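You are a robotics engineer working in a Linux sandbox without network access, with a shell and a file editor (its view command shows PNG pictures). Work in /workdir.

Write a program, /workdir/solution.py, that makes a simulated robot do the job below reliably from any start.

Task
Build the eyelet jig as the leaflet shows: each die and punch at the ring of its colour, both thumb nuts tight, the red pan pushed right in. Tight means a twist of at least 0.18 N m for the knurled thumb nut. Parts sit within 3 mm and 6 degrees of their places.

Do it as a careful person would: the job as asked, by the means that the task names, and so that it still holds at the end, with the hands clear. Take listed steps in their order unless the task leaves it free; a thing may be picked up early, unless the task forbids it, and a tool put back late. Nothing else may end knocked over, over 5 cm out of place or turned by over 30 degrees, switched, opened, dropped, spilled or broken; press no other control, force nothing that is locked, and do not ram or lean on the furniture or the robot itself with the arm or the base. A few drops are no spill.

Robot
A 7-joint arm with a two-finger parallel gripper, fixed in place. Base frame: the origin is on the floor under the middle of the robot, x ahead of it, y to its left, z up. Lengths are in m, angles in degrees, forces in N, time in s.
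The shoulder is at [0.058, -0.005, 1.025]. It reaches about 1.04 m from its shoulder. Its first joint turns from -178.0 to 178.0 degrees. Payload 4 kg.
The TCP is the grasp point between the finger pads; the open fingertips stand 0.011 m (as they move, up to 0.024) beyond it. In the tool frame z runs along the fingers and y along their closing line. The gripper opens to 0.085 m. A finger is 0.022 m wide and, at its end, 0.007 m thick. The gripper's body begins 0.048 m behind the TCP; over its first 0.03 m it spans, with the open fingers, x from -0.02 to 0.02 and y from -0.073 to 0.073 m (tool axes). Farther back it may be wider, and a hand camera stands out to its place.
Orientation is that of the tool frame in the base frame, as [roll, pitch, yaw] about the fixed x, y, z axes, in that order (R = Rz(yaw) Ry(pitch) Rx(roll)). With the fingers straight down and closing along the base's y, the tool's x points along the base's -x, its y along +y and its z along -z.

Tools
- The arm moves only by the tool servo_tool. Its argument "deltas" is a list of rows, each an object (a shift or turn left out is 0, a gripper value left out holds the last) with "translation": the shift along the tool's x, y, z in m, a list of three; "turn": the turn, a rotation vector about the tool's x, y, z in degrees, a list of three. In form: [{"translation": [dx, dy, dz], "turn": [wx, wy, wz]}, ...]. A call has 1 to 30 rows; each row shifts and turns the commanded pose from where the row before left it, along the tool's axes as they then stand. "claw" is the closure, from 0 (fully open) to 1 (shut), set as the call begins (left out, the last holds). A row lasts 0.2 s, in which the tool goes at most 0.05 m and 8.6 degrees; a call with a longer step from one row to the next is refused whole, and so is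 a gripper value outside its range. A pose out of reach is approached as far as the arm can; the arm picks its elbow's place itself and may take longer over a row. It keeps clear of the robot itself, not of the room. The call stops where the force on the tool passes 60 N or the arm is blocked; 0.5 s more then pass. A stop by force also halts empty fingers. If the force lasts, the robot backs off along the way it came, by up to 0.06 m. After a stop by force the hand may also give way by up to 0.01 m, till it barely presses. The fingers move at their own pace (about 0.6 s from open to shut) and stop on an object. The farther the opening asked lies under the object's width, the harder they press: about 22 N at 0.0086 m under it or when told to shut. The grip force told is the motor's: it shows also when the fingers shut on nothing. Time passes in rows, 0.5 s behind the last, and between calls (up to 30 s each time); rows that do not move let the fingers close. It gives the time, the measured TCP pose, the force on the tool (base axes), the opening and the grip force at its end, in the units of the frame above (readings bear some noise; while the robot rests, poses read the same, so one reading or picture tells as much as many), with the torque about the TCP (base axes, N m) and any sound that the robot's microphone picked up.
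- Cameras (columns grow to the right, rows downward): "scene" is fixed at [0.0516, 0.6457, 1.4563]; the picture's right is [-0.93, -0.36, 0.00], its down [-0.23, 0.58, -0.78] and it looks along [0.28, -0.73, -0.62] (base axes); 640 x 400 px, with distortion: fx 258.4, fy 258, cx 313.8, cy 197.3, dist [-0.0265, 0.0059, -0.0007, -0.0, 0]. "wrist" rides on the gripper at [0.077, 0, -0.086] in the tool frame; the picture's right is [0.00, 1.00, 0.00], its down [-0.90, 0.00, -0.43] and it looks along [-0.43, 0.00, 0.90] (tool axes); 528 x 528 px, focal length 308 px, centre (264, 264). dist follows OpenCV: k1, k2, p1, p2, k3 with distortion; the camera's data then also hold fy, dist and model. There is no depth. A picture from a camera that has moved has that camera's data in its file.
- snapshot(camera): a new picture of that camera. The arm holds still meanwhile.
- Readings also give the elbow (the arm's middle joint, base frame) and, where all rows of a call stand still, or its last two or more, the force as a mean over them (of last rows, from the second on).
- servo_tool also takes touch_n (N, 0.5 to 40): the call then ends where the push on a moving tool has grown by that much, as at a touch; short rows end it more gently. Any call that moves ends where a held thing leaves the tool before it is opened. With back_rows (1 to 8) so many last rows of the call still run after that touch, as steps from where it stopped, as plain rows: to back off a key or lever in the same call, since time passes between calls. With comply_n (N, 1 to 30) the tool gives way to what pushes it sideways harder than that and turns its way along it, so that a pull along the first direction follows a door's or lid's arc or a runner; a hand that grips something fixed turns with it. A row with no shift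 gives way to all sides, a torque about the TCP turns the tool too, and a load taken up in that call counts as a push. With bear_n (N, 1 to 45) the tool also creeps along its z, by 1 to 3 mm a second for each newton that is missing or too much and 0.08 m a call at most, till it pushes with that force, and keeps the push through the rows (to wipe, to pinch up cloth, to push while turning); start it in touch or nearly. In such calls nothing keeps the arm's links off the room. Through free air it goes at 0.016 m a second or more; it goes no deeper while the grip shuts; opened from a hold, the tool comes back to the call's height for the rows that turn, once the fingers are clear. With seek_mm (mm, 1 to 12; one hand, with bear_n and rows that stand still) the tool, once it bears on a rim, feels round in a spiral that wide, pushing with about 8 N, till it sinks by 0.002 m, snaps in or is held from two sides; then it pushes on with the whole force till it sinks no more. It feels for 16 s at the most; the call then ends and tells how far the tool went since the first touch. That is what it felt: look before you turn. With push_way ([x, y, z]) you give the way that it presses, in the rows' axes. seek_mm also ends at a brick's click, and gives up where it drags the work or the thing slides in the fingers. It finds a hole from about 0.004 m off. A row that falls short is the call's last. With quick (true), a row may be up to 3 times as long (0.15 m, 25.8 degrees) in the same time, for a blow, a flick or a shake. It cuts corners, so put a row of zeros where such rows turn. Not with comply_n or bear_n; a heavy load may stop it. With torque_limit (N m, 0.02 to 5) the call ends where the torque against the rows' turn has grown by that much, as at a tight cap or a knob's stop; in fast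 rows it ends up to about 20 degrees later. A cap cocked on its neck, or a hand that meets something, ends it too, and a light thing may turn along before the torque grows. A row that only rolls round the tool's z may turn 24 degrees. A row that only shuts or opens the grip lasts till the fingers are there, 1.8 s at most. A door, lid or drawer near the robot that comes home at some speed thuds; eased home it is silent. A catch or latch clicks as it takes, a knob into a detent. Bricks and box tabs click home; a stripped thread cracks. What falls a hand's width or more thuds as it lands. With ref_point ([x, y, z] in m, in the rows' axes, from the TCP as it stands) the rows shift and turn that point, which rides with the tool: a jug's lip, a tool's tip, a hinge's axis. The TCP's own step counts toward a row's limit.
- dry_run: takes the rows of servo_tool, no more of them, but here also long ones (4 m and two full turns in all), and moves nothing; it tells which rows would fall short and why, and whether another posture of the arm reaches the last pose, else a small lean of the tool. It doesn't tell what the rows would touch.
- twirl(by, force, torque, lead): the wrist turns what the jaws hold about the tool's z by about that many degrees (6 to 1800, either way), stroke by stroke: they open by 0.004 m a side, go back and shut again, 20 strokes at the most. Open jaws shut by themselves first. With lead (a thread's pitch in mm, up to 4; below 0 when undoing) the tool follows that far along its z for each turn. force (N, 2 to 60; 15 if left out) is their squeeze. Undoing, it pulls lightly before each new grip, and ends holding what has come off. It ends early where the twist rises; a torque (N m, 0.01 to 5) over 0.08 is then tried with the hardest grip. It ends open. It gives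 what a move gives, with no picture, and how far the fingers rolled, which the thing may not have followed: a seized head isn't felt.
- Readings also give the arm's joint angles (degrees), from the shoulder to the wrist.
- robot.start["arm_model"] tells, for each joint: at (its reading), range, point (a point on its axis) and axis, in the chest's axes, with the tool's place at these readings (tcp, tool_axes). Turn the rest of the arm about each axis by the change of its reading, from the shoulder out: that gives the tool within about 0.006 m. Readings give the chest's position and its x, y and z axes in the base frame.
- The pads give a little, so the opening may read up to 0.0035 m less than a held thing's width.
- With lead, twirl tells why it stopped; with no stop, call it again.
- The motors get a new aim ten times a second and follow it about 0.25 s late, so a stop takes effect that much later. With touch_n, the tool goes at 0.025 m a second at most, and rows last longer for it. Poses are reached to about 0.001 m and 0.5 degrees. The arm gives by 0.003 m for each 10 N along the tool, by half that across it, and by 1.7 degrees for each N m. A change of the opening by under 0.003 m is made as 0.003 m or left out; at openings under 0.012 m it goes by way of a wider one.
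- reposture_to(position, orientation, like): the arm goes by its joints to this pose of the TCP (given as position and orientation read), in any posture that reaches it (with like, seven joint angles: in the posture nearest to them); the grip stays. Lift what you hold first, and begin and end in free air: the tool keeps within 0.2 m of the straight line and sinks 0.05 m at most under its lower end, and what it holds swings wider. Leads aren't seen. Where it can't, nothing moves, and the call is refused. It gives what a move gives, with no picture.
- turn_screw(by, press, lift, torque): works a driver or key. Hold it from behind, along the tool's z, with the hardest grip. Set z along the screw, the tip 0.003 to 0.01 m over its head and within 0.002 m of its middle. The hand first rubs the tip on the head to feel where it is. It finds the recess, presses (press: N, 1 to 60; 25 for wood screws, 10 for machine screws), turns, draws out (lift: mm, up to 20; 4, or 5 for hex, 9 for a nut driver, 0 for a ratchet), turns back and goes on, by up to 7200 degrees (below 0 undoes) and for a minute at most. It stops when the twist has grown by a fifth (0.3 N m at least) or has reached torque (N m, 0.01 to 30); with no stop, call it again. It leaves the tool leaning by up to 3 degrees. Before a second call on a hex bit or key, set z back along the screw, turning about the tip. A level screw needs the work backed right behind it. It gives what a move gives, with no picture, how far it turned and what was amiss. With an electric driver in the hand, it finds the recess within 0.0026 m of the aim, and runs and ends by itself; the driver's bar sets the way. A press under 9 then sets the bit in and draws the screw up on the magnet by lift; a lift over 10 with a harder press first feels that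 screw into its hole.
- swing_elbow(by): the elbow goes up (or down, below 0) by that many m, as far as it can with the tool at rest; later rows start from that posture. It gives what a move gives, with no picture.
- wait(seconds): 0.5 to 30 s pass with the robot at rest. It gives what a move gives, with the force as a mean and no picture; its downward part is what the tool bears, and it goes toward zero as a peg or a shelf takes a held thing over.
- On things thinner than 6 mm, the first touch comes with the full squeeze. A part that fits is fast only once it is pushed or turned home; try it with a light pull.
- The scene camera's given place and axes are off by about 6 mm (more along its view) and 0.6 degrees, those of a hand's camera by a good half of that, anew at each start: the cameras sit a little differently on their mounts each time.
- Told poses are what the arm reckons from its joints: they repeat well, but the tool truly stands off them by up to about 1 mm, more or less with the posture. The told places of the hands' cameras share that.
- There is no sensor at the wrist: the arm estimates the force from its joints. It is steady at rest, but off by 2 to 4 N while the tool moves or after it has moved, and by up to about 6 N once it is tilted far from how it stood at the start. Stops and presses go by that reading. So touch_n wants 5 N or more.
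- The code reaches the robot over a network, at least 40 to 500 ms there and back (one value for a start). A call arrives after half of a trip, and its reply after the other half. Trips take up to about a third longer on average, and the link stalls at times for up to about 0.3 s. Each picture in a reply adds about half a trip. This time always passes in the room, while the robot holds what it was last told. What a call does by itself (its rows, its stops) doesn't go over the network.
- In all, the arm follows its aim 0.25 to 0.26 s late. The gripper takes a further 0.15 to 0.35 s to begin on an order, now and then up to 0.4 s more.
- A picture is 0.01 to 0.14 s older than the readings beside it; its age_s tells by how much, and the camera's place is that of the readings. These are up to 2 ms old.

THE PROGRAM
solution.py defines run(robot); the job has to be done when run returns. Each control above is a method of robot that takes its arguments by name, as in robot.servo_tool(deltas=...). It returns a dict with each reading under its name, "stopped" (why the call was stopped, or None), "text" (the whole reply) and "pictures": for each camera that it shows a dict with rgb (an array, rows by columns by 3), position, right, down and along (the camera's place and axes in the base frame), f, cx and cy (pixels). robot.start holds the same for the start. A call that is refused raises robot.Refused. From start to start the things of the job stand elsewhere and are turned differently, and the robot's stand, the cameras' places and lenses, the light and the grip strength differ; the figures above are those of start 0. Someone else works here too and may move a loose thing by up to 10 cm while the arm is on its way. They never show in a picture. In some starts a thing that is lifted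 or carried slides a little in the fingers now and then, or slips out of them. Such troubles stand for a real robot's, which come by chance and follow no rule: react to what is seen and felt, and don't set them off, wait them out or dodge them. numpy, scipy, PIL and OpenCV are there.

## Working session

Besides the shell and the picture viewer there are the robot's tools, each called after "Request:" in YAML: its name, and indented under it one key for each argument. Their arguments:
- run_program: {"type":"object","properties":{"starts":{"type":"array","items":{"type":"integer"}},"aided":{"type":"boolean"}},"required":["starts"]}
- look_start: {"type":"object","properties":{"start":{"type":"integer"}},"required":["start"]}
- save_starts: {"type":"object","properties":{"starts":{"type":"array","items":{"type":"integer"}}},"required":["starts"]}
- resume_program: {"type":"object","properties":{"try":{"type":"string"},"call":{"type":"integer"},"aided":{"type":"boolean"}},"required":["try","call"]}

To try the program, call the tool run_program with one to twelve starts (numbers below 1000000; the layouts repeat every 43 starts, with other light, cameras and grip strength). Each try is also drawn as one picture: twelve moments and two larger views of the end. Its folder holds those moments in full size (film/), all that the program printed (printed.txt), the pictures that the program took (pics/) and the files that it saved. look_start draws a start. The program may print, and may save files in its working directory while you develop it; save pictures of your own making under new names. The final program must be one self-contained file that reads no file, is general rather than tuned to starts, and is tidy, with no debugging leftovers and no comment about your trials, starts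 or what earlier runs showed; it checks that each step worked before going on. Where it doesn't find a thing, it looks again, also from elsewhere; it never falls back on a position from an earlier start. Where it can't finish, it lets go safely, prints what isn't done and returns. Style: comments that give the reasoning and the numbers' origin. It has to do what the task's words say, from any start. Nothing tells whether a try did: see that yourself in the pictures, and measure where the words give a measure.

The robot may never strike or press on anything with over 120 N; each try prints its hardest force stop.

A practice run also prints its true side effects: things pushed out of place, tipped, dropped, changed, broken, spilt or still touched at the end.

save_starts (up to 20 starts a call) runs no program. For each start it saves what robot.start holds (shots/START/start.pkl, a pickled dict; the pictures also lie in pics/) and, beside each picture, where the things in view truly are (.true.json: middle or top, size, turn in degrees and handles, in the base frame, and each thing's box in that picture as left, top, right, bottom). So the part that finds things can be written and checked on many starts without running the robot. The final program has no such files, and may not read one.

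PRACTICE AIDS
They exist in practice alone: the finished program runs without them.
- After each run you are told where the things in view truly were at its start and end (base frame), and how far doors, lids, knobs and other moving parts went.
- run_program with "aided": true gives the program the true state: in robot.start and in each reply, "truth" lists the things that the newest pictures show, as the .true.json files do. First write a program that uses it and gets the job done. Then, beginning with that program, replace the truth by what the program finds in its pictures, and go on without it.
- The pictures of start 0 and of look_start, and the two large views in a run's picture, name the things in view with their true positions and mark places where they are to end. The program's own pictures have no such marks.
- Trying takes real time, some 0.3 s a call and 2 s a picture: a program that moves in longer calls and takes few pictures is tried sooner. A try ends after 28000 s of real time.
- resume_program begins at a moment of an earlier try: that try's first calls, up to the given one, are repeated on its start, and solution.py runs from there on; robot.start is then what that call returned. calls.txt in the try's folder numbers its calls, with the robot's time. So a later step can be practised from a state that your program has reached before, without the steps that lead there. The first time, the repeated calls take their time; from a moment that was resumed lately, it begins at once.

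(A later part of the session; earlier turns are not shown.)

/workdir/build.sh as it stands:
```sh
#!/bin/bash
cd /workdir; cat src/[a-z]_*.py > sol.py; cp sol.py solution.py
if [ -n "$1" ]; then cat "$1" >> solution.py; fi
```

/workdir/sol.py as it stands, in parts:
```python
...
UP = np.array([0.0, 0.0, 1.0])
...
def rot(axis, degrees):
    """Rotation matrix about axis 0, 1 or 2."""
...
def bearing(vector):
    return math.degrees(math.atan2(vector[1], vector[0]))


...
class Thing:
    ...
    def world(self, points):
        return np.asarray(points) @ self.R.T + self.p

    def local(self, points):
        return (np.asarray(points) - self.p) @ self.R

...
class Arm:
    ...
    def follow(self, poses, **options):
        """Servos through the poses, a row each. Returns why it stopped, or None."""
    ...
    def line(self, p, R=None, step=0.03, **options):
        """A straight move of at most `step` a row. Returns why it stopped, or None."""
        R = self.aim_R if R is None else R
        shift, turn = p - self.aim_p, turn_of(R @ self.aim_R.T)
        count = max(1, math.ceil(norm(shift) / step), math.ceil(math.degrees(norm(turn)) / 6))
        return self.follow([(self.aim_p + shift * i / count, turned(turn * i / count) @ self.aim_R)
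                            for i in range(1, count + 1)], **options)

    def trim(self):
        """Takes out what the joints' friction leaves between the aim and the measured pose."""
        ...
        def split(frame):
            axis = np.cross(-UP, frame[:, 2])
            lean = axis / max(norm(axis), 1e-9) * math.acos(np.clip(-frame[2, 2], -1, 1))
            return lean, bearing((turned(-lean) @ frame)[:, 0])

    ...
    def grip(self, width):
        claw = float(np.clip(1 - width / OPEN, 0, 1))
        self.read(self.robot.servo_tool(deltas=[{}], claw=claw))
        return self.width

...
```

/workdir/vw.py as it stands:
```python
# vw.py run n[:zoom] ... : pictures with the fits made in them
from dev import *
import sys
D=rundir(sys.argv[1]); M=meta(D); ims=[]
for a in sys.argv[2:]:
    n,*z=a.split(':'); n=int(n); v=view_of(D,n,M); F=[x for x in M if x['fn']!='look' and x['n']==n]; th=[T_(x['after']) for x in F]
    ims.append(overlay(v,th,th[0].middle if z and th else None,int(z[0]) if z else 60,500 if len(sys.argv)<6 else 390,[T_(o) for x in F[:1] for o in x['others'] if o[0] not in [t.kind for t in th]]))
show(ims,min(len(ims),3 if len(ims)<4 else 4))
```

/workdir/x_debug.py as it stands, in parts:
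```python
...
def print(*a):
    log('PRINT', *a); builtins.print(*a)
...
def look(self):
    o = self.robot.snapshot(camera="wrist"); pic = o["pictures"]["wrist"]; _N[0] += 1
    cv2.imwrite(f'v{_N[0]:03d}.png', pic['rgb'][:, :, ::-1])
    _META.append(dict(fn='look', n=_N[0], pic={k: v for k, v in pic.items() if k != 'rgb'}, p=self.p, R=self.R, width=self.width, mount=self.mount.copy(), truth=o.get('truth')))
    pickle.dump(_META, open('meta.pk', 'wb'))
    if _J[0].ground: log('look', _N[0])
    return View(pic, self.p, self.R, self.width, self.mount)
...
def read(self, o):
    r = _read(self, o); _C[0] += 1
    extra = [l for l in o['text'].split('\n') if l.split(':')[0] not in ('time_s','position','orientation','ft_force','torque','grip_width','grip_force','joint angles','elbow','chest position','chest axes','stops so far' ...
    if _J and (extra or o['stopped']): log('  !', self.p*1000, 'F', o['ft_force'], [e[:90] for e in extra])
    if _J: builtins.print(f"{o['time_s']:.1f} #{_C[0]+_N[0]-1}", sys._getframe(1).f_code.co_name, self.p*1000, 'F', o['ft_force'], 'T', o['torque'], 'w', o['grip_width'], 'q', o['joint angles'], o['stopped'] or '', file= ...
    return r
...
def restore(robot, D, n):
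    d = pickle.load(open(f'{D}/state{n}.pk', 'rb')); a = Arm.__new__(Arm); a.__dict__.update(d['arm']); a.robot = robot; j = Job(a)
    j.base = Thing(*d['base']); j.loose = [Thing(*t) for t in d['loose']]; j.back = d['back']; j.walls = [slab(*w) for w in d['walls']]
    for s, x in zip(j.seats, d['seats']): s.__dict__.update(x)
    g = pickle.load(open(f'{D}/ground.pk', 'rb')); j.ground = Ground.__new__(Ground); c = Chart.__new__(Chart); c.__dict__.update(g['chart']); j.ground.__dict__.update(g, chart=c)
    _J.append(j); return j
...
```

```bash
cd /workdir; grep -v 'take_stock\|-> <base.*missing\|  take \|  pick \|line_up\|let_go\| look [0-9]' runs/014_start2/log.txt | sed 's/stopped in row//; s/the force on the tool changed by as much as was asked.*/TOUCH/' | cut -c1-200 | sed -n 7,200p
```

```text
  45.9      -> <base [642.6  70.2 739.7] y-82 t0>
  87.4    fit_mount . .
  87.4      -> <base [642.7  70.2 739.7] y-81 t0> [-1.7  3.4 -4.3] [ 0.4 -0.3 -0.3]
  87.4  survey .
  87.4      fit base 0.84 d[-0. -0. -0.] turn[-0. -0.  0.]
  87.4  STEP 43
  87.4  fit_in <pan [513.4 120.3 739.7] y-177 t0> G(h-87 t0 held[49. -0. 26.]) Goal<pan [636.2  69.3 745.9] y-81 t0> [red pan 0]
 120.4        fit pan 0.80 d[0.8 0.7 0. ] turn[-0.  -0.   0.8]
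 131.2        -> w12.0 held[49.4 -0.  25.9]
 141.1      fit_held pan 0.64 d[ 0.2  0.3 -0.3] turn[0. 0. 0.]
 141.1      fit base 0.82 d[ 0.4 -0.2 -0. ] turn[0. 0. 0.]
 148.4    drive [red pan 0]
 155.0      -> True rel[-0.   2.1  1.2]
 159.7    inspect [red pan 0]
 159.7      fit base 0.78 d[-0.5  0.4 -0. ] turn[ 0.   0.  -0.1]
 159.7      -> short 0.0
 159.7  STEP 69
 159.7  fit_in <black die [569.8 336.4 739.7] y-0 t0> G(h-90 t0 held[ 0.   0.  36.7]) Goal<black die [645.4  51.2 764.7] y-21 t0> [black die 19]
 171.4        fit black die 0.84 d[0.1 0.2 0. ] turn[0. 0. 0.]
 178.8        -> w22.1 held[-0.4  0.  36.3]
 185.2      fit_held black die 0.59 d[ 0.3  0.5 -0.3] turn[0. 0. 0.]
 185.2      fit base 0.77 d[-0.7  0.5 -0. ] turn[-0.  0.  0.]
 190.5    drive [black die 19]
 193.5        ! [645.9  52.2 801. ] F [-0.1, -1.4, 1.0] [' 8: TOUCH
 193.5      -> True rel[-0.3  0.3  0.3]
 197.9    inspect [black die 19]
 197.9      fit base 0.80 d[ 0.  -0.2  0. ] turn[-0.   0.   0.1]
 197.9      -> short 0.0
 197.9  STEP 89
 197.9  fit_in <brass die [617.2 198.7 752.7] y0 t0> G(h-30 t0 held[ 0.   0.  36.7]) Goal<brass die [639.8  89.5 764.7] y39 t0> [brass die -19]
 207.9        fit brass die 0.79 d[ 0.4  0.1 -0. ] turn[0. 0. 0.]
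 215.3        -> w21.1 held[-0.   0.  36.9]
 220.2      fit_held brass die 0.62 d[-0.2  0.7 -0.3] turn[0. 0. 0.]
 220.2      fit base 0.79 d[0.2 0.  0. ] turn[ 0.   0.  -0.1]
 225.6    drive [brass die -19]
 228.3      -> True rel[-0.5 -0.1  0.4]
 232.9    inspect [brass die -19]
 232.9      fit base 0.82 d[-0.1  0.3  0. ] turn[ 0.  0. -0.]
 232.9      -> short 2.0
 232.9  STEP 108
 232.9  fit_in <spacer [572.2 -74.  739.7] y0 t0> G(h-90 t0 held[ 0.   0.  28.8]) Goal<spacer [632.5 135.6 775.7] y24 t0> [steel spacer -66]
 239.1        fit spacer 0.84 d[ 0.1 -0.1  0. ] turn[0. 0. 0.]
 248.0        -> w18.4 held[ 0.1  0.  29.6]
 253.6      fit_held spacer 0.18 d[-0.8  0.7 -0.3] turn[0. 0. 0.]
 253.6  PRINT Setback: the spacer has shifted in the fingers
 253.6  free_hand
 256.5    put_down Goal<spacer [537.2 180.9 741.2] y0 t0>
 258.6        fit_held spacer 0.68 d[0.1 0.4 0.1] turn[0. 0. 0.]
 272.8      fit spacer 0.84 d[0.6 0.1 0. ] turn[0. 0. 0.]
 272.8  look_round .
 299.7      fit base 0.78 d[-0.3  0.1  0.1] turn[ 0.  -0.1  0.2]
 299.7  STEP 142
 299.7  fit_in <spacer [537.6 180.6 741.2] y0 t0> G(h-90 t0 held[ 0.   0.  28.8]) Goal<spacer [633.1 135.5 775.7] y-7 t0> [steel spacer -66]
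 319.4        fit spacer 0.83 d[-0.2  0.1  0. ] turn[0. 0. 0.]
 330.3        -> w18.4 held[-0.2  0.  29. ]
 335.0      fit_held spacer 0.45 d[0.5 0.5 0.3] turn[0. 0. 0.]
 335.0      fit base 0.79 d[ 0.2  0.2 -0. ] turn[-0.  -0.  -0.2]
 337.9    drive [steel spacer -66]
 344.4        ! [633.5 135.1 806.3] F [-0.7, -3.4, -0.1] [' 27: TOUCH
 344.4      -> True rel[0.5 0.2 1.3]
 349.1    inspect [steel spacer -66]
 349.1      fit base 0.69 d[ 0.  -0.2  0. ] turn[0.  0.  0.1]
 349.1      -> short 1.0
 349.1  STEP 164
 349.1  fit_in <spacer [485.6  40.3 739.7] y-0 t0> G(h-90 t0 held[ 0.   0.  28.8]) Goal<spacer [652.5   4.7 775.7] y-6 t0> [steel spacer 66]
 354.5        fit spacer 0.84 d[-0.1  0.3 -0. ] turn[0. 0. 0.]
 364.3        -> w17.9 held[-0.4  0.  28.8]
 369.7      fit_held spacer 0.65 d[ 0.   0.3 -0.1] turn[0. 0. 0.]
 369.7      fit base 0.75 d[-0.3  0.4  0. ] turn[ 0.  0. -0.]
 373.7    drive [steel spacer 66]
 380.0      -> True rel[-0.1  0.4 -0.1]
 385.0    inspect [steel spacer 66]
 385.0      fit base 0.67 d[-0.  -0.1 -0. ] turn[ 0. -0.  0.]
 385.0      -> short 0.0
 385.0  STEP 184
 385.0  fit_in <bridge [518.8 -74.5 739.7] y86 t0> G(h86 t0 held[ 0.   0.  26.5]) Goal<bridge [642.4  70.4 805.7] y98 t0> [steel bridge 0]
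 400.5        fit bridge 0.94 d[0.1 0.2 0. ] turn[ 0.  0. -0.]
 408.2        -> w28.0 held[-0.1  0.  26.3]
 413.6      fit_held bridge 0.72 d[ 0.2 -0.2 -0.3] turn[0. 0. 0.]
 413.6      fit base 0.66 d[-0.7  0.3  0. ] turn[ 0.   0.  -0.2]
 417.7    drive [steel bridge 0]
 422.0        ! [643.5  69.7 832. ] F [0.4, -2.3, 1.5] [' 15: TOUCH
 422.0      -> True rel[0.1 0.5 0.3]
 426.6    inspect [steel bridge 0]
 426.6      fit base 0.46 d[ 0.  -0.2  0. ] turn[-0.   0.   0.1]
 426.6      -> short 0.0
 426.6  STEP 204
 426.6  fit_in <nut [ 641.7 -113.   739.7] y1 t0> G(h-90 t0 held[ 0.   0.  26.1]) Goal<nut [632.9 135.  821.7] y23 t0> [steel nut -66]
 442.3        fit nut 0.71 d[ 0. -0. -0.] turn[0. 0. 0.]
 452.2        -> w25.6 held[-0.2  0.  26.2]
 457.9      fit_held nut 0.55 d[-0.6  0.4  0. ] turn[0. 0. 0.]
 457.9      fit base 0.63 d[-0.3 -0.2 -0. ] turn[ 0.   0.  -0.1]
 462.4    drive [steel nut -66]
 464.7        ! [633.6 135.2 855.2] F [-0.5, -0.8, -0.7] [' 7: TOUCH
 464.7      -> True rel[-0.6  0.1  7.3]
 469.2    inspect [steel nut -66]
 469.2      fit base 0.62 d[-0.1 -0.   0. ] turn[0.  0.  0.1]
 469.2      -> short 9.0
 469.2  STEP 226
 469.2  fasten [steel nut -66]
 474.6      fit nut 0.69 d[ 0.8 -0.5  0. ] turn[0. 0. 0.]
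 488.0      -> w25.9 held[ 0.6  0.  26.1]
 488.0    screw_down
 549.1        ! [633.8 135.4 853.8] F [0.0, -1.4, -1.6] ['fingers rolled: 830.0', 'strokes: 6']
 622.3        ! [633.1 135.6 850.9] F [-1.1, -1.3, -0.8] ['fingers rolled: 900.0', 'strokes: 6']
 676.0        ! [633.1 135.9 849.8] F [0.1, -1.0, -1.7] ['fingers rolled: 471.0', 'strokes: 5', 'stopped: the twist at the wrist rose to the torque asked for']
 676.0      -> True
 680.7    inspect [steel nut -66]
 680.7      fit base 0.62 d[-0.1  0.1 -0. ] turn[-0. -0. -0.]
 680.7      -> short 2.0
 680.7  STEP 245
 680.7  fit_in <nut [ 581.5 -128.2  739.7] y0 t0> G(h-90 t0 held[ 0.   0.  26.1]) Goal<nut [652.3   4.9 821.7] y24 t0> [steel nut 66]
 688.5        fit nut 0.71 d[-0.3  0.2 -0. ] turn[0. 0. 0.]
 695.9        -> w25.6 held[-0.2  0.  26.7]
 701.2      fit_held nut 0.56 d[-0.   0.6 -0.1] turn[0. 0. 0.]
 701.2      fit base 0.67 d[-0.2 -0.2  0. ] turn[-0.   0.   0.2]
 704.2    drive [steel nut 66]
 706.7        ! [652.9   4.7 855.3] F [0.4, -0.6, 1.1] [' 8: TOUCH
 706.7      -> True rel[ 0.4 -0.1  7. ]
 711.2    inspect [steel nut 66]
 711.2      fit base 0.65 d[-0.2  0.3  0. ] turn[ 0. -0.  0.]
 711.2      -> short 4.0
 711.2  STEP 263
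 711.2  fasten [steel nut 66]
 717.3      fit nut 0.66 d[-1.2 -0.1  0. ] turn[0. 0. 0.]
 730.7      -> w25.6 held[-0.5  0.  26.8]
 730.7    screw_down
 792.4        ! [653.2   5.3 850. ] F [0.1, -1.7, -1.3] ['fingers rolled: 840.0', 'strokes: 6']
 865.1        ! [652.6   5.3 846.7] F [0.8, -1.1, -0.8] ['fingers rolled: 900.0', 'strokes: 6']
 927.0        ! [652.9   5.1 846. ] F [0.9, -1.2, -1.6] ['fingers rolled: 471.0', 'strokes: 6', 'stopped: the twist at the wrist rose to the torque asked for']
 927.0      -> True
 931.7    inspect [steel nut 66]
 931.7      fit base 0.67 d[-0.1 -0.3 -0. ] turn[ 0.   0.  -0.1]
 931.7      -> short 1.0
 931.7  STEP 282
 931.7  fit_in <brass punch [661.6 256.1 744.7] y-0 t0> G(h-90 t0 held[ 0.   0.  67.4]) Goal<brass punch [639.8  89.5 785.7] y-22 t0> [brass punch -19]
 939.5        fit brass punch 0.63 d[0.2 0.3 0. ] turn[0. 0. 0.]
 950.6        -> w19.5 held[-1.   0.  67.9]
 956.0      fit_held brass punch 0.73 d[ 0.5  0.2 -0.7] turn[0. 0. 0.]
 956.0      fit base 0.74 d[0.1 0.1 0. ] turn[-0.   0.  -0.1]
 962.7    drive [brass punch -19]
 967.5      -> True rel[ 0.1 -0.3  0.8]
 972.5    inspect [brass punch -19]
 972.5      fit base 0.73 d[-0.1  0.  -0. ] turn[-0. -0.  0.]
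 972.5      -> short 1.0
 972.5  STEP 305
 972.5  fit_in <black punch [668.9 206.7 744.7] y0 t0> G(h-90 t0 held[ 0.   0.  67.4]) Goal<black punch [645.3  51.9 785.7] y-7 t0> [black punch 19]
 976.9        fit black punch 0.75 d[0.3 0.4 0. ] turn[0. 0. 0.]
 989.4        -> w19.5 held[ 0.5  0.  67.9]
 994.6      fit_held black punch 0.65 d[-0.2  0.2 -0.5] turn[0. 0. 0.]
 994.6      fit base 0.68 d[-0.2 -0.2 -0. ] turn[ 0. -0. -0.]
 998.7    drive [black punch 19]
1003.5        ! [645.6  52.1 853.9] F [1.8, -0.5, 0.0] [' 18: TOUCH
1003.5      -> True rel[ 0.4 -0.2  0.9]
1008.2    inspect [black punch 19]
1008.2      fit base 0.65 d[0.2 0.2 0. ] turn[ 0.  -0.  -0.1]
1008.2      -> short 0.0
```

View /workdir/runs/014_start2/film.png

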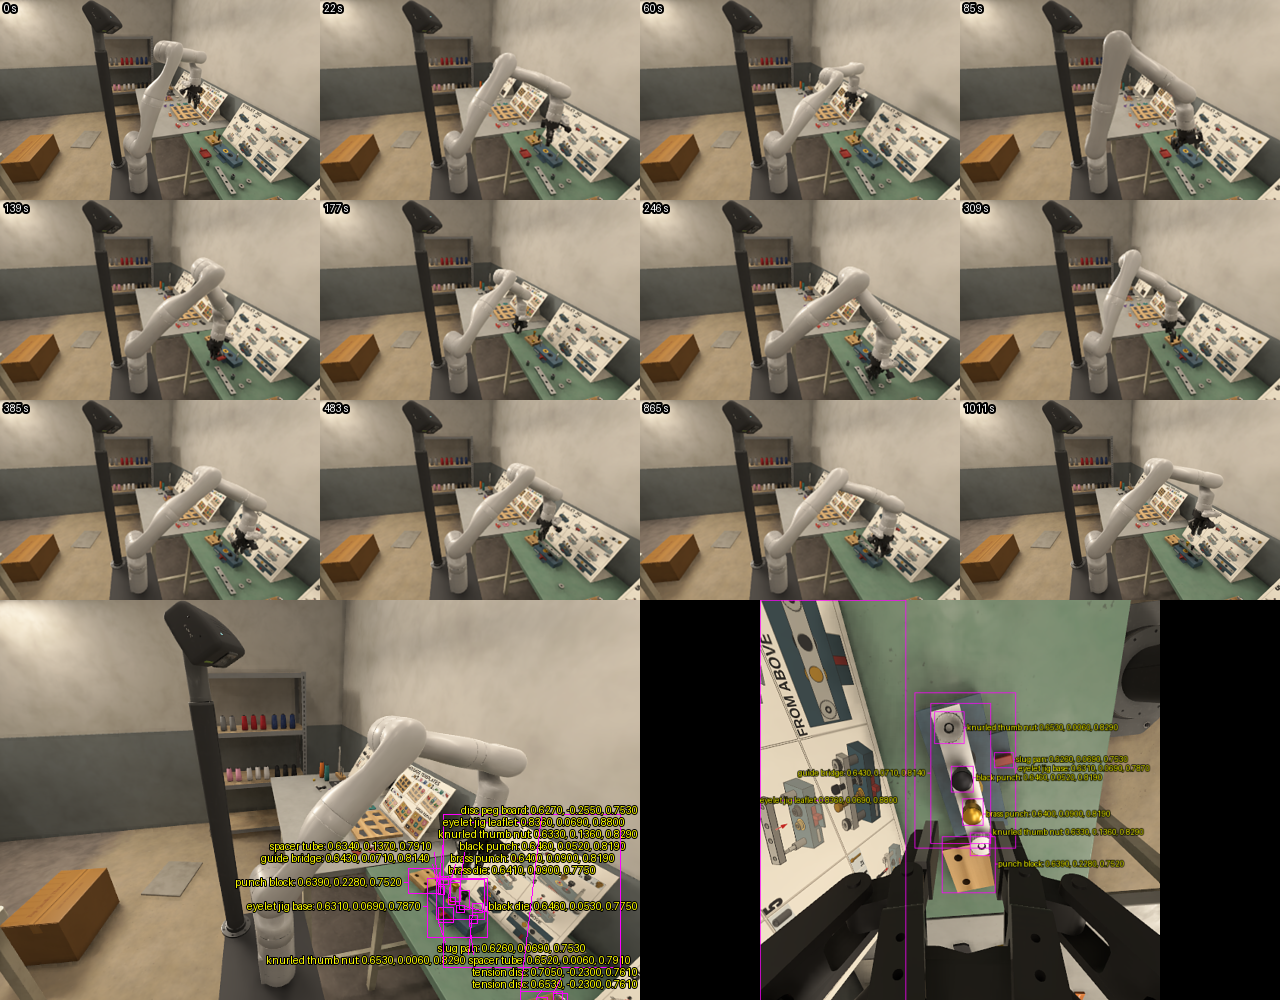

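```bash
cd /workdir && for s in 9 11; do grep -B6 -A8 PRINT runs/014_start$s/log.txt | cut -c1-170; t=$(grep PRINT runs/014_start$s/log.txt | awk '{print $1}'); grep -B7 "^$t " runs/014_start$s/moves.txt | cut -c1-220; done; grep -h -A3 'drive \[red' runs/014*/log.txt | cut -c1-150; grep STEP runs/014_start2/log.txt | head -3; sed -n '40,48p;60,72p' runs/014_start2/calls.txt
```

```text
 612.8      -> short 9.0
 612.8  STEP 241
 612.8  fasten [steel nut 66]
 612.8    take <nut [647.5 -28.2 830.1] y-88 t0> G(h-75 t0 held[ 0.   0.  26.1]) .
 618.3      look 42
 618.3      fit nut 0.62 d[ 0.6 -0.5 -0. ] turn[0. 0. 0.]
 619.8  PRINT Setback: the arm does not reach its aim
 619.8  free_hand
 619.8  look_round .
 624.3    look 43
 629.5    look 44
 637.4    look 45
 644.4    look 46
 644.4    take_stock . . 0.08
 644.4      fit base 0.64 d[ 0.  -0.1 -0. ] turn[-0.   0.  -0.1]
590.6 #236 follow [648.2 -28.7 856.8] F [-0.6, 0.5, 0.9] T [0.04, -0.03, 0.27] w 0.0255 q [-3.8, 47.3, -1.7, 70.0, 1.3, 62.6, -70.8] stopped in row 7: the force on the tool changed by as much as was asked; the commanded 
608.3 #237 follow [646.8 -25.6 852.1] F [7.5, -7.7, 5.8] T [-0.11, 0.02, 0.06] w 0.0249 q [-2.5, 46.9, -0.3, 71.7, 1.0, 60.6, -70.9] 
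610.1 #238 grip [646.8 -25.7 852. ] F [0.6, -0.3, -0.9] T [-0.06, 0.04, 0.04] w 0.0356 q [-2.5, 47.0, -0.3, 71.7, 1.0, 60.7, -70.8] 
611.8 #239 follow [641.6 -18.1 886.7] F [-0.1, -0.8, -2.0] T [0.12, -0.01, 0.17] w 0.0356 q [-2.2, 44.3, -0.5, 70.1, 0.4, 65.3, -70.5] 
612.8 #240 follow [642.4 -18.4 901.2] F [0.4, 0.6, -0.6] T [-0.08, -0.01, 0.1] w 0.0356 q [-2.1, 43.7, -0.4, 68.5, 0.4, 67.7, -70.5] 
617.4 #242 follow [643.  -21.5 905.1] F [0.1, 0.6, -0.8] T [-0.12, 0.02, 0.04] w 0.0356 q [-2.5, 44.2, 0.0, 66.6, -0.5, 69.9, -72.0] 
618.3 #243 grip [642.8 -21.4 905.1] F [0.0, 0.7, -0.8] T [-0.09, 0.01, 0.04] w 0.0356 q [-2.5, 44.2, 0.0, 66.6, -0.5, 69.9, -72.0] 
619.8 #245 follow [643.3 -21.2 889.5] F [-0.3, 0.2, 0.7] T [-0.02, 0.0, 0.06] w 0.0356 q [-2.5, 45.1, 0.1, 67.8, -0.6, 67.8, -71.9] 
 928.4  STEP 263
 928.4  fit_in <black punch [683.6 116.3 740.1] y-0 t0> G(h-90 t0 held[ 0.   0.  67.4]) Goal<black punch [672.5 -18.1 786.1] y-15 t0> [black punch 19]
 928.4    pick <black punch [683.6 116.3 740.1] y-0 t0> G(h-90 t0 held[ 0.   0.  67.4])
 928.4      take <black punch [683.6 116.3 740.1] y-0 t0> G(h-90 t0 held[ 0.   0.  67.4]) .
 934.5        look 47
 934.5        fit black punch 0.69 d[ 0.   0.5 -0. ] turn[0. 0. 0.]
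 936.7  PRINT Setback: the arm does not reach its aim
 936.7  free_hand
 938.9  look_round .
 943.1    look 48
 949.1    look 49
 958.0    look 50
 965.9    look 51
 965.9    take_stock . . 0.08
 965.9      fit base 0.66 d[-0.7 -0.6 -0. ] turn[-0.1  0.1 -0.3]
903.0 #258 follow [673.4  20.4 887. ] F [-0.2, 0.1, 3.6] T [0.08, 0.08, 0.19] w 0.0196 q [4.1, 48.7, 5.1, 61.0, -4.1, 70.3, -104.3] stopped in row 6: the force on the tool changed by as much as was asked; the commanded p
922.6 #259 follow [674.1  22.8 852.1] F [-11.9, -8.8, 10.1] T [0.13, -0.03, -0.14] w 0.0196 q [5.5, 51.2, 6.8, 62.7, -4.8, 66.5, -104.8] 
925.1 #260 grip [673.9  22.5 852.3] F [-1.8, -0.9, 0.8] T [0.22, -0.3, -0.13] w 0.0293 q [5.4, 51.1, 6.8, 62.9, -4.9, 66.5, -104.7] 
927.1 #261 follow [677.5  30.  887.7] F [-1.1, 1.2, 1.3] T [0.01, -0.32, -0.25] w 0.0293 q [5.9, 49.3, 6.9, 59.6, -5.1, 71.1, -104.8] 
928.4 #262 follow [676.8  30.1 901.2] F [-0.9, 0.5, 1.2] T [0.08, -0.11, -0.08] w 0.0293 q [5.9, 48.6, 7.0, 58.5, -5.1, 73.0, -104.8] 
932.4 #264 follow [687.1 122.8 859.6] F [-0.5, 0.2, 0.7] T [0.03, -0.06, -0.18] w 0.0293 q [12.3, 53.7, 3.8, 55.8, -3.7, 70.0, -98.7] 
934.5 #265 grip [686.8 124.2 858.3] F [-0.8, 0.0, 1.0] T [0.15, -0.21, -0.13] w 0.0293 q [12.5, 53.7, 3.8, 55.9, -3.7, 69.9, -98.8] 
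936.7 #267 follow [686.3 124.1 842.3] F [-0.6, 1.2, 3.2] T [-0.08, -0.11, -0.04] w 0.0293 q [12.5, 54.6, 3.8, 57.1, -3.8, 67.8, -98.7] 
 163.8    drive [red pan 0]
 170.8        ! [617.7   0.2 772.3] F [-2.6, 0.1, 1.4] ['stopped in row 28: the force on the tool changed by as much as was asked; the commanded po']
 170.8      -> True rel[0.2 0.7 0.9]
 170.8    let_go
--
 148.4    drive [red pan 0]
 155.0      -> True rel[-0.   2.1  1.2]
 155.0    let_go
 159.7    inspect [red pan 0]
--
 126.8    drive [red pan 0]
 133.2      -> True rel[-0.4  1.1  1. ]
 133.2    let_go
 137.2    inspect [red pan 0]
  87.4  STEP 43
 159.7  STEP 69
 197.9  STEP 89
40 84.6 s reposture_to
41 85.0 s snapshot
42 87.4 s servo_tool
43 87.9 s snapshot
44 114.1 s servo_tool
45 115.9 s servo_tool
46 118.6 s reposture_to
47 120.4 s servo_tool
48 120.9 s snapshot
60 143.1 s servo_tool
61 145.0 s servo_tool
62 146.1 s servo_tool
63 147.2 s servo_tool
64 148.4 s servo_tool
65 155.0 s servo_tool
66 156.5 s servo_tool
67 158.5 s servo_tool
68 159.7 s servo_tool
69 160.2 s snapshot
70 167.7 s servo_tool
71 169.9 s reposture_to
72 171.4 s servo_tool
```

```bash
cd /workdir && grep -n twirl runs/014_start2/calls.txt; cat > x1.py <<'E'
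def resumed(robot,D,n):
    j=restore(robot,'/workdir/runs/'+D,n); a=j.arm; a.read(robot.start); a.aim_p,a.aim_R=a.p,a.R; return j,a
def say(a,tag=''):
    o=a.reply; builtins.print(tag,a.p*1000,'F',o['ft_force'],'T',o['torque'],'w',o['grip_width'],[l[:200] for l in o['text'].split('\n') if l.split(':')[0] not in ('time_s','position','orientation','ft_force','torque','grip_width','grip_force','joint angles','elbow','chest position','chest axes','stops so far') and not l.startswith('joints allow')])
def tru(robot,*names):
    builtins.print([(t['name'],t['centre'],t['yaw'],t['tilt']) for t in robot.snapshot(camera='wrist')['truth'] if any(n in t['name'] for n in names)])
E
cat > x2.py <<'E'
def run(robot):
    j,a=resumed(robot,'014_start2',43); y=j.base.R[:,1]; loc=lambda:builtins.print('   pan origin y',j.base.local(a.p)[1]*1000+49.5)
    loc(); a.line(a.aim_p+y*.008,step=.001,touch_n=6); say(a,'touch'); loc(); tru(robot,'pan','base')
    a.follow([(a.aim_p,a.aim_R)]*5,bear_n=8,push_way=(y@a.R).tolist()); say(a,'bear'); loc(); tru(robot,'pan','base')
    a.grip(.0214); say(a,'open'); a.line(a.aim_p+UP*.03); say(a,'up'); a.grip(0); p=j.base.world([0,-.080,.008+.024]); a.line(np.r_[p[:2],a.aim_p[2]]); a.trim(); a.line(p); a.trim()
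    a.line(p+y*.025,step=.001,touch_n=6); say(a,'push'); builtins.print('handle end y',j.base.local(a.p)[1]*1000+11); tru(robot,'pan','base')
    a.line(a.aim_p+y*.004,step=.001); a.follow([(a.aim_p,a.aim_R)]*3); say(a,'press'); builtins.print('handle end y',j.base.local(a.p)[1]*1000+11); tru(robot,'pan','base')
    a.line(a.aim_p-y*.01); a.line(a.aim_p+UP*.06); a.look()
E
cat x_debug.py x1.py x2.py > /tmp/x.py; ./build.sh /tmp/x.py
```

```text
239:239 549.1 s twirl
240:240 622.3 s twirl
241:241 676.0 s twirl
276:276 792.4 s twirl
277:277 865.1 s twirl
278:278 927.0 s twirl
```

Request:
resume_program:
  try: "014_start2"
  call: 65
  aided: true

```text
start 2: the program ran to its end; ended at 185 s after 22 calls; force stops 0; side effects: none; picture: runs/015_start2/film.png
truly, at the start (base frame, m): eyelet jig base middle [0.631, 0.069, 0.787], turned -81.0 degrees; slug pan middle [0.513, 0.133, 0.747], turned -177.0 degrees; brass die middle [0.617, 0.2, 0.763], turned -81.0 degrees; brass punch middle [0.661, 0.257, 0.778], turned -81.0 degrees; black die middle [0.57, 0.337, 0.75], turned 133.0 degrees; black punch middle [0.669, 0.208, 0.778], turned -81.0 degrees; guide bridge middle [0.519, -0.074, 0.748], turned -94.0 degrees; spacer tube middle [0.573, -0.073, 0.755], turned 22.0 degrees; spacer tube middle [0.486, 0.041, 0.755], turned -88.0 degrees; knurled thumb nut middle [0.642, -0.112, 0.747], turned 42.0 degrees; knurled thumb nut middle [0.582, -0.127, 0.747], turned -26.0 degrees; punch block middle [0.639, 0.228, 0.752], turned -81.0 degrees; red collar template middle [0.446, 0.479, 0.752], turned -65.0 degrees; large pocket template middle [0.527, 0.48, 0.752], turned 10.0 degrees; small pocket template middle [0.607, 0.48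, 0.752], turned -165.0 degrees; cuff template middle [0.687, 0.48, 0.752], turned -82.0 degrees
truly, at the end (base frame, m): eyelet jig base middle [0.631, 0.069, 0.787], turned -81.0 degrees; slug pan middle [0.626, 0.069, 0.753], turned -81.0 degrees; brass die middle [0.617, 0.2, 0.763], turned -81.0 degrees; brass punch middle [0.661, 0.257, 0.778], turned -81.0 degrees; black die middle [0.57, 0.337, 0.75], turned 133.0 degrees; guide bridge middle [0.519, -0.074, 0.748], turned -94.0 degrees; spacer tube middle [0.573, -0.073, 0.755], turned 22.0 degrees; spacer tube middle [0.486, 0.041, 0.755], turned -88.0 degrees; knurled thumb nut middle [0.642, -0.112, 0.747], turned 42.0 degrees; knurled thumb nut middle [0.582, -0.127, 0.747], turned -26.0 degrees; punch block middle [0.639, 0.228, 0.752], turned -81.0 degrees; eyelet jig leaflet middle [0.836, 0.069, 0.88], turned -89.0 degrees; tension disc middle [0.653, -0.23, 0.761], turned 90.0 degrees; tension disc middle [0.705, -0.23, 0.761], turned 90.0 degrees; disc peg board middle [0.627, -0.255, 0.753], turned -90.0 degrees; small pocket template middle [0.607, 0.48, 0.752], turned -165.0 degrees
   pan origin y -3.8169871960446855
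touch [590.   62.7 771.6] F [-1.7, 0.2, -0.7] T [0.02, 0.11, 0.02] w 0.012 ["stopped in row 5: the force on the tool changed by as much as was asked; the commanded pose now lies on the row's line, as far along as the tool got"]
   pan origin y -3.678372881004897
[('eyelet jig base', [0.631, 0.069, 0.787], -81.0, 0), ('slug pan', [0.626, 0.069, 0.753], -81.0, 0)]
bear [590.2  62.8 771.5] F [-7.8, -1.2, 2.3] T [0.11, 0.19, -0.01] w 0.012 ['mean force: [-7.38, -1.48, 2.03]']
   pan origin y -3.4657781540794588
[('eyelet jig base', [0.631, 0.069, 0.787], -81.0, 0), ('slug pan', [0.626, 0.069, 0.753], -81.0, 0)]
open [590.2  62.7 771.6] F [0.1, -0.6, -0.2] T [0.09, 0.19, -0.01] w 0.0208 ['mean force: [-0.3, -0.74, -0.42]']
up [593.4  63.3 801.5] F [-0.4, -0.1, -0.7] T [0.07, 0.02, -0.09] w 0.0208 []
push [572.1  60.2 771.1] F [-1.1, -2.2, -1.6] T [0.15, -0.02, -0.07] w 0.0 ["stopped in row 14: the force on the tool changed by as much as was asked; the commanded pose now lies on the row's line, as far along as the tool got"]
handle end y -60.25125362750862
[('eyelet jig base', [0.631, 0.069, 0.787], -81.0, 0), ('slug pan', [0.626, 0.069, 0.753], -81.0, 0)]
press [572.3  60.  770.8] F [-6.4, -1.0, 0.0] T [0.06, 0.23, 0.05] w 0.0 ['mean force: [-6.37, -0.97, 0.12]']
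handle end y -60.08304714771457
[('eyelet jig base', [0.631, 0.069, 0.787], -81.0, 0), ('slug pan', [0.626, 0.069, 0.753], -81.0, 0)]
```

```bash
cd /workdir && cat > x2.py <<'E'
def run(robot):
    j,a=resumed(robot,'014_start2',43); tru(robot,'nut','base')
    def still(tag):
        a.follow([(a.aim_p,a.aim_R)]*4); o=a.reply; builtins.print(tag,f"h{bearing(a.R[:,0]):.1f}",o['torque'],o['grip_force'],o.get('sound'),[(t['yaw']) for t in robot.snapshot(camera='wrist')['truth'] if ('nut' in t['name'] and t['centre'][2]>.8) or 'base' in t['name']])
    a.read(robot.reposture_to(position=a.p.tolist(),orientation=a.reply['orientation'],like=a.reply['joint angles'])); say(a,'repose'); a.aim_p,a.aim_R=a.p,a.R
    still('free'); a.grip(0); still('grip')
    for k in range(7): a.line(a.aim_p,a.aim_R@rot(2,1.5)); still('tighten')
    a.grip(.038)
    for tq in (.35,.5,.8,1.2):
        a.read(robot.twirl(by=90,force=15,torque=tq,lead=1.25)); say(a,f'twirl{tq}'); a.aim_p,a.aim_R=a.p,a.R; still('after')
E
cat x_debug.py x1.py x2.py > /tmp/x.py; ./build.sh /tmp/x.py
```

```text
(no output)
```

Request:
resume_program:
  try: "014_start2"
  call: 241
  aided: true

```text
start 2: the program ran to its end; ended at 795 s after 41 calls; force stops 0; side effects: none; picture: runs/016_start2/film.png
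truly, at the start (base frame, m): eyelet jig base middle [0.631, 0.069, 0.787], turned -81.0 degrees; slug pan middle [0.513, 0.133, 0.747], turned -177.0 degrees; brass die middle [0.617, 0.2, 0.763], turned -81.0 degrees; brass punch middle [0.661, 0.257, 0.778], turned -81.0 degrees; black die middle [0.57, 0.337, 0.75], turned 133.0 degrees; black punch middle [0.669, 0.208, 0.778], turned -81.0 degrees; guide bridge middle [0.519, -0.074, 0.748], turned -94.0 degrees; spacer tube middle [0.573, -0.073, 0.755], turned 22.0 degrees; spacer tube middle [0.486, 0.041, 0.755], turned -88.0 degrees; knurled thumb nut middle [0.642, -0.112, 0.747], turned 42.0 degrees; knurled thumb nut middle [0.582, -0.127, 0.747], turned -26.0 degrees; punch block middle [0.639, 0.228, 0.752], turned -81.0 degrees; red collar template middle [0.446, 0.479, 0.752], turned -65.0 degrees; large pocket template middle [0.527, 0.48, 0.752], turned 10.0 degrees; small pocket template middle [0.607, 0.48, 0.752], turned -165.0 degrees; cuff template middle [0.687, 0.48, 0.752], turned -82.0 degrees
truly, at the end (base frame, m): eyelet jig base middle [0.631, 0.069, 0.787], turned -81.0 degrees; slug pan middle [0.626, 0.069, 0.753], turned -81.0 degrees; brass die middle [0.641, 0.091, 0.775], turned -103.0 degrees; brass punch middle [0.661, 0.257, 0.778], turned -81.0 degrees; black die middle [0.646, 0.053, 0.775], turned 112.0 degrees; black punch middle [0.669, 0.208, 0.778], turned -81.0 degrees; guide bridge middle [0.643, 0.071, 0.814], turned -82.0 degrees; spacer tube middle [0.634, 0.137, 0.791], turned 14.0 degrees; spacer tube middle [0.652, 0.006, 0.791], turned -95.0 degrees; knurled thumb nut middle [0.633, 0.137, 0.829], turned 39.0 degrees; knurled thumb nut middle [0.582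, -0.127, 0.747], turned -26.0 degrees; punch block middle [0.639, 0.228, 0.752], turned -81.0 degrees; eyelet jig leaflet middle [0.836, 0.069, 0.88], turned -89.0 degrees; small pocket template middle [0.607, 0.48, 0.752], turned -165.0 degrees; cuff template middle [0.687, 0.48, 0.752], turned -82.0 degrees; large pocket template middle [0.527, 0.48, 0.752], turned 10.0 degrees
[('eyelet jig base', [0.631, 0.069, 0.787], -81.0, 0), ('knurled thumb nut', [0.633, 0.137, 0.829], 43.0, 0), ('knurled thumb nut', [0.582, -0.127, 0.747], -26.0, 0)]
repose [633.1 135.9 849.8] F [0.0, -0.9, -1.7] T [0.26, 0.11, -0.12] w 0.0392 []
free h-67.0 [0.28, 0.11, -0.12] 0.0 None [-81.0, 43.0]
grip h-66.9 [0.26, 0.02, -0.05] 25.8 None [-81.0, 43.0]
tighten h-68.1 [0.17, -0.09, -0.05] 26.2 None [-81.0, 43.0]
tighten h-69.6 [0.15, -0.13, 0.1] 25.7 None [-81.0, 42.0]
tighten h-71.3 [0.24, 0.11, 0.21] 25.5 None [-81.0, 42.0]
tighten h-72.6 [0.13, 0.02, 0.21] 25.9 None [-81.0, 41.0]
tighten h-74.1 [0.24, 0.02, 0.07] 26.0 None [-81.0, 41.0]
tighten h-75.7 [0.0, 0.01, 0.1] 25.9 None [-81.0, 41.0]
tighten h-77.1 [0.37, 0.05, 0.02] 24.9 None [-81.0, 41.0]
twirl0.35 [633.4 135.7 850. ] F [0.0, -2.0, -1.4] T [0.51, 0.04, -0.01] w 0.0384 ['mean force: [-0.05, -1.99, -1.35]', 'fingers rolled: 90.0', 'strokes: 3']
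after h-169.7 [0.51, 0.03, -0.01] 0.1 None [-81.0, 40.0]
twirl0.5 [632.9 135.7 850.6] F [-0.3, -0.8, -1.1] T [0.21, 0.17, -0.13] w 0.0381 ['mean force: [-0.3, -0.92, -1.16]', 'fingers rolled: 90.0', 'strokes: 2']
after h-139.8 [0.23, 0.17, -0.13] 0.0 None [-81.0, 40.0]
twirl0.8 [633.1 135.6 850.8] F [-0.3, -1.0, -3.1] T [0.25, 0.02, -0.11] w 0.0376 ['mean force: [-0.25, -1.18, -3.07]', 'fingers rolled: 90.0', 'strokes: 2']
after h-170.1 [0.28, 0.0, -0.11] 0.0 None [-81.0, 39.0]
twirl1.2 [633.1 135.7 851.1] F [-0.1, -1.7, -1.6] T [0.43, 0.09, 0.07] w 0.0381 ['mean force: [0.08, -1.8, -1.62]', 'fingers rolled: 90.0', 'strokes: 2']
after h-140.1 [0.44, 0.1, 0.06] 0.1 None [-81.0, 39.0]
```

```bash
cd /workdir && cat > x2.py <<'E'
def run(robot):
    j,a=resumed(robot,'014_start2',43)
    def yaw(): return [(t['yaw'],t['centre'][2]) for t in robot.snapshot(camera='wrist')['truth'] if ('nut' in t['name'] and t['centre'][2]>.8)]
    builtins.print(yaw())
    for by,f,tq in ((900,15,.05),(90,15,.08),(90,15,.12),(90,15,.16),(90,15,.2),(90,15,.25),(90,60,.3),(90,60,.35),(90,60,.4),(150,60,.6),(150,60,.6),(150,60,.6)):
        o=a.read(robot.twirl(by=by,force=f,torque=tq,lead=1.25 if by>500 else 0)); builtins.print(by,f,tq,o['time_s'],o['fingers rolled'] if 'fingers rolled' in o else '',o.get('strokes'),(o['stopped'] or '')[:70],o['torque'][2],a.p[2],yaw()); a.aim_p,a.aim_R=a.p,a.R
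    builtins.print([k for k in o])
E
cat x_debug.py x1.py x2.py > /tmp/x.py; ./build.sh /tmp/x.py
```

```text
(no output)
```

Request:
resume_program:
  try: "014_start2"
  call: 240
  aided: true

```text
start 2: the program ran to its end; ended at 855 s after 25 calls; force stops 0; side effects: none; picture: runs/017_start2/film.png
truly, at the start (base frame, m): eyelet jig base middle [0.631, 0.069, 0.787], turned -81.0 degrees; slug pan middle [0.513, 0.133, 0.747], turned -177.0 degrees; brass die middle [0.617, 0.2, 0.763], turned -81.0 degrees; brass punch middle [0.661, 0.257, 0.778], turned -81.0 degrees; black die middle [0.57, 0.337, 0.75], turned 133.0 degrees; black punch middle [0.669, 0.208, 0.778], turned -81.0 degrees; guide bridge middle [0.519, -0.074, 0.748], turned -94.0 degrees; spacer tube middle [0.573, -0.073, 0.755], turned 22.0 degrees; spacer tube middle [0.486, 0.041, 0.755], turned -88.0 degrees; knurled thumb nut middle [0.642, -0.112, 0.747], turned 42.0 degrees; knurled thumb nut middle [0.582, -0.127, 0.747], turned -26.0 degrees; punch block middle [0.639, 0.228, 0.752], turned -81.0 degrees; red collar template middle [0.446, 0.479, 0.752], turned -65.0 degrees; large pocket template middle [0.527, 0.48, 0.752], turned 10.0 degrees; small pocket template middle [0.607, 0.48, 0.752], turned -165.0 degrees; cuff template middle [0.687, 0.48, 0.752], turned -82.0 degrees
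truly, at the end (base frame, m): eyelet jig base middle [0.631, 0.07, 0.787], turned -81.0 degrees; slug pan middle [0.626, 0.069, 0.753], turned -81.0 degrees; brass die middle [0.64, 0.091, 0.775], turned -103.0 degrees; brass punch middle [0.661, 0.257, 0.778], turned -81.0 degrees; black die middle [0.646, 0.053, 0.775], turned 112.0 degrees; black punch middle [0.669, 0.208, 0.778], turned -81.0 degrees; guide bridge middle [0.643, 0.071, 0.814], turned -82.0 degrees; spacer tube middle [0.633, 0.137, 0.791], turned 14.0 degrees; spacer tube middle [0.652, 0.006, 0.791], turned -95.0 degrees; knurled thumb nut middle [0.633, 0.137, 0.829], turned 41.0 degrees; knurled thumb nut middle [0.582, -0.127, 0.747], turned -26.0 degrees; punch block middle [0.639, 0.228, 0.752], turned -81.0 degrees; eyelet jig leaflet middle [0.836, 0.069, 0.88], turned -89.0 degrees; small pocket template middle [0.607, 0.48, 0.752], turned -165.0 degrees; cuff template middle [0.687, 0.48, 0.752], turned -82.0 degrees; large pocket template middle [0.527, 0.48, 0.752], turned 10.0 degrees
[(139.0, 0.83)]
900 15 0.05 679.5 425.0 5 the twist at the wrist rose to the torque asked for -0.12 0.851 [(76.0, 0.829)]
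90 15 0.08 692.2 2.0 2 the twist at the wrist rose to the torque asked for -0.02 0.851 [(64.0, 0.829)]
90 15 0.12 704.8 2.0 2 the twist at the wrist rose to the torque asked for -0.12 0.851 [(57.0, 0.829)]
90 15 0.16 717.3 2.0 2 the twist at the wrist rose to the torque asked for -0.03 0.8511 [(52.0, 0.829)]
90 15 0.2 730.0 2.0 2 the twist at the wrist rose to the torque asked for -0.05 0.8511 [(51.0, 0.829)]
90 15 0.25 742.8 2.0 2 the twist at the wrist rose to the torque asked for -0.14 0.8511 [(44.0, 0.829)]
90 60 0.3 757.4 1.0 2 the twist at the wrist rose to the torque asked for 0.03 0.8512 [(44.0, 0.829)]
90 60 0.35 767.1 90.0 2  -0.01 0.8514 [(43.0, 0.829)]
90 60 0.4 784.8 90.0 2  -0.16 0.8519 [(43.0, 0.829)]
150 60 0.6 813.6 150.0 3  0.07 0.8522 [(42.0, 0.829)]
150 60 0.6 834.0 150.0 3  -0.15 0.8528 [(41.0, 0.829)]
150 60 0.6 853.9 150.0 2  -0.08 0.8531 [(41.0, 0.829)]
['stopped', 'text', 'time_s', 'position', 'orientation', 'ft_force', 'mean force', 'torque', 'grip_width', 'grip_force', 'joint angles', 'elbow', 'chest position', 'chest axes', 'fingers rolled', 'strokes', 'truth', 'pictures']
```

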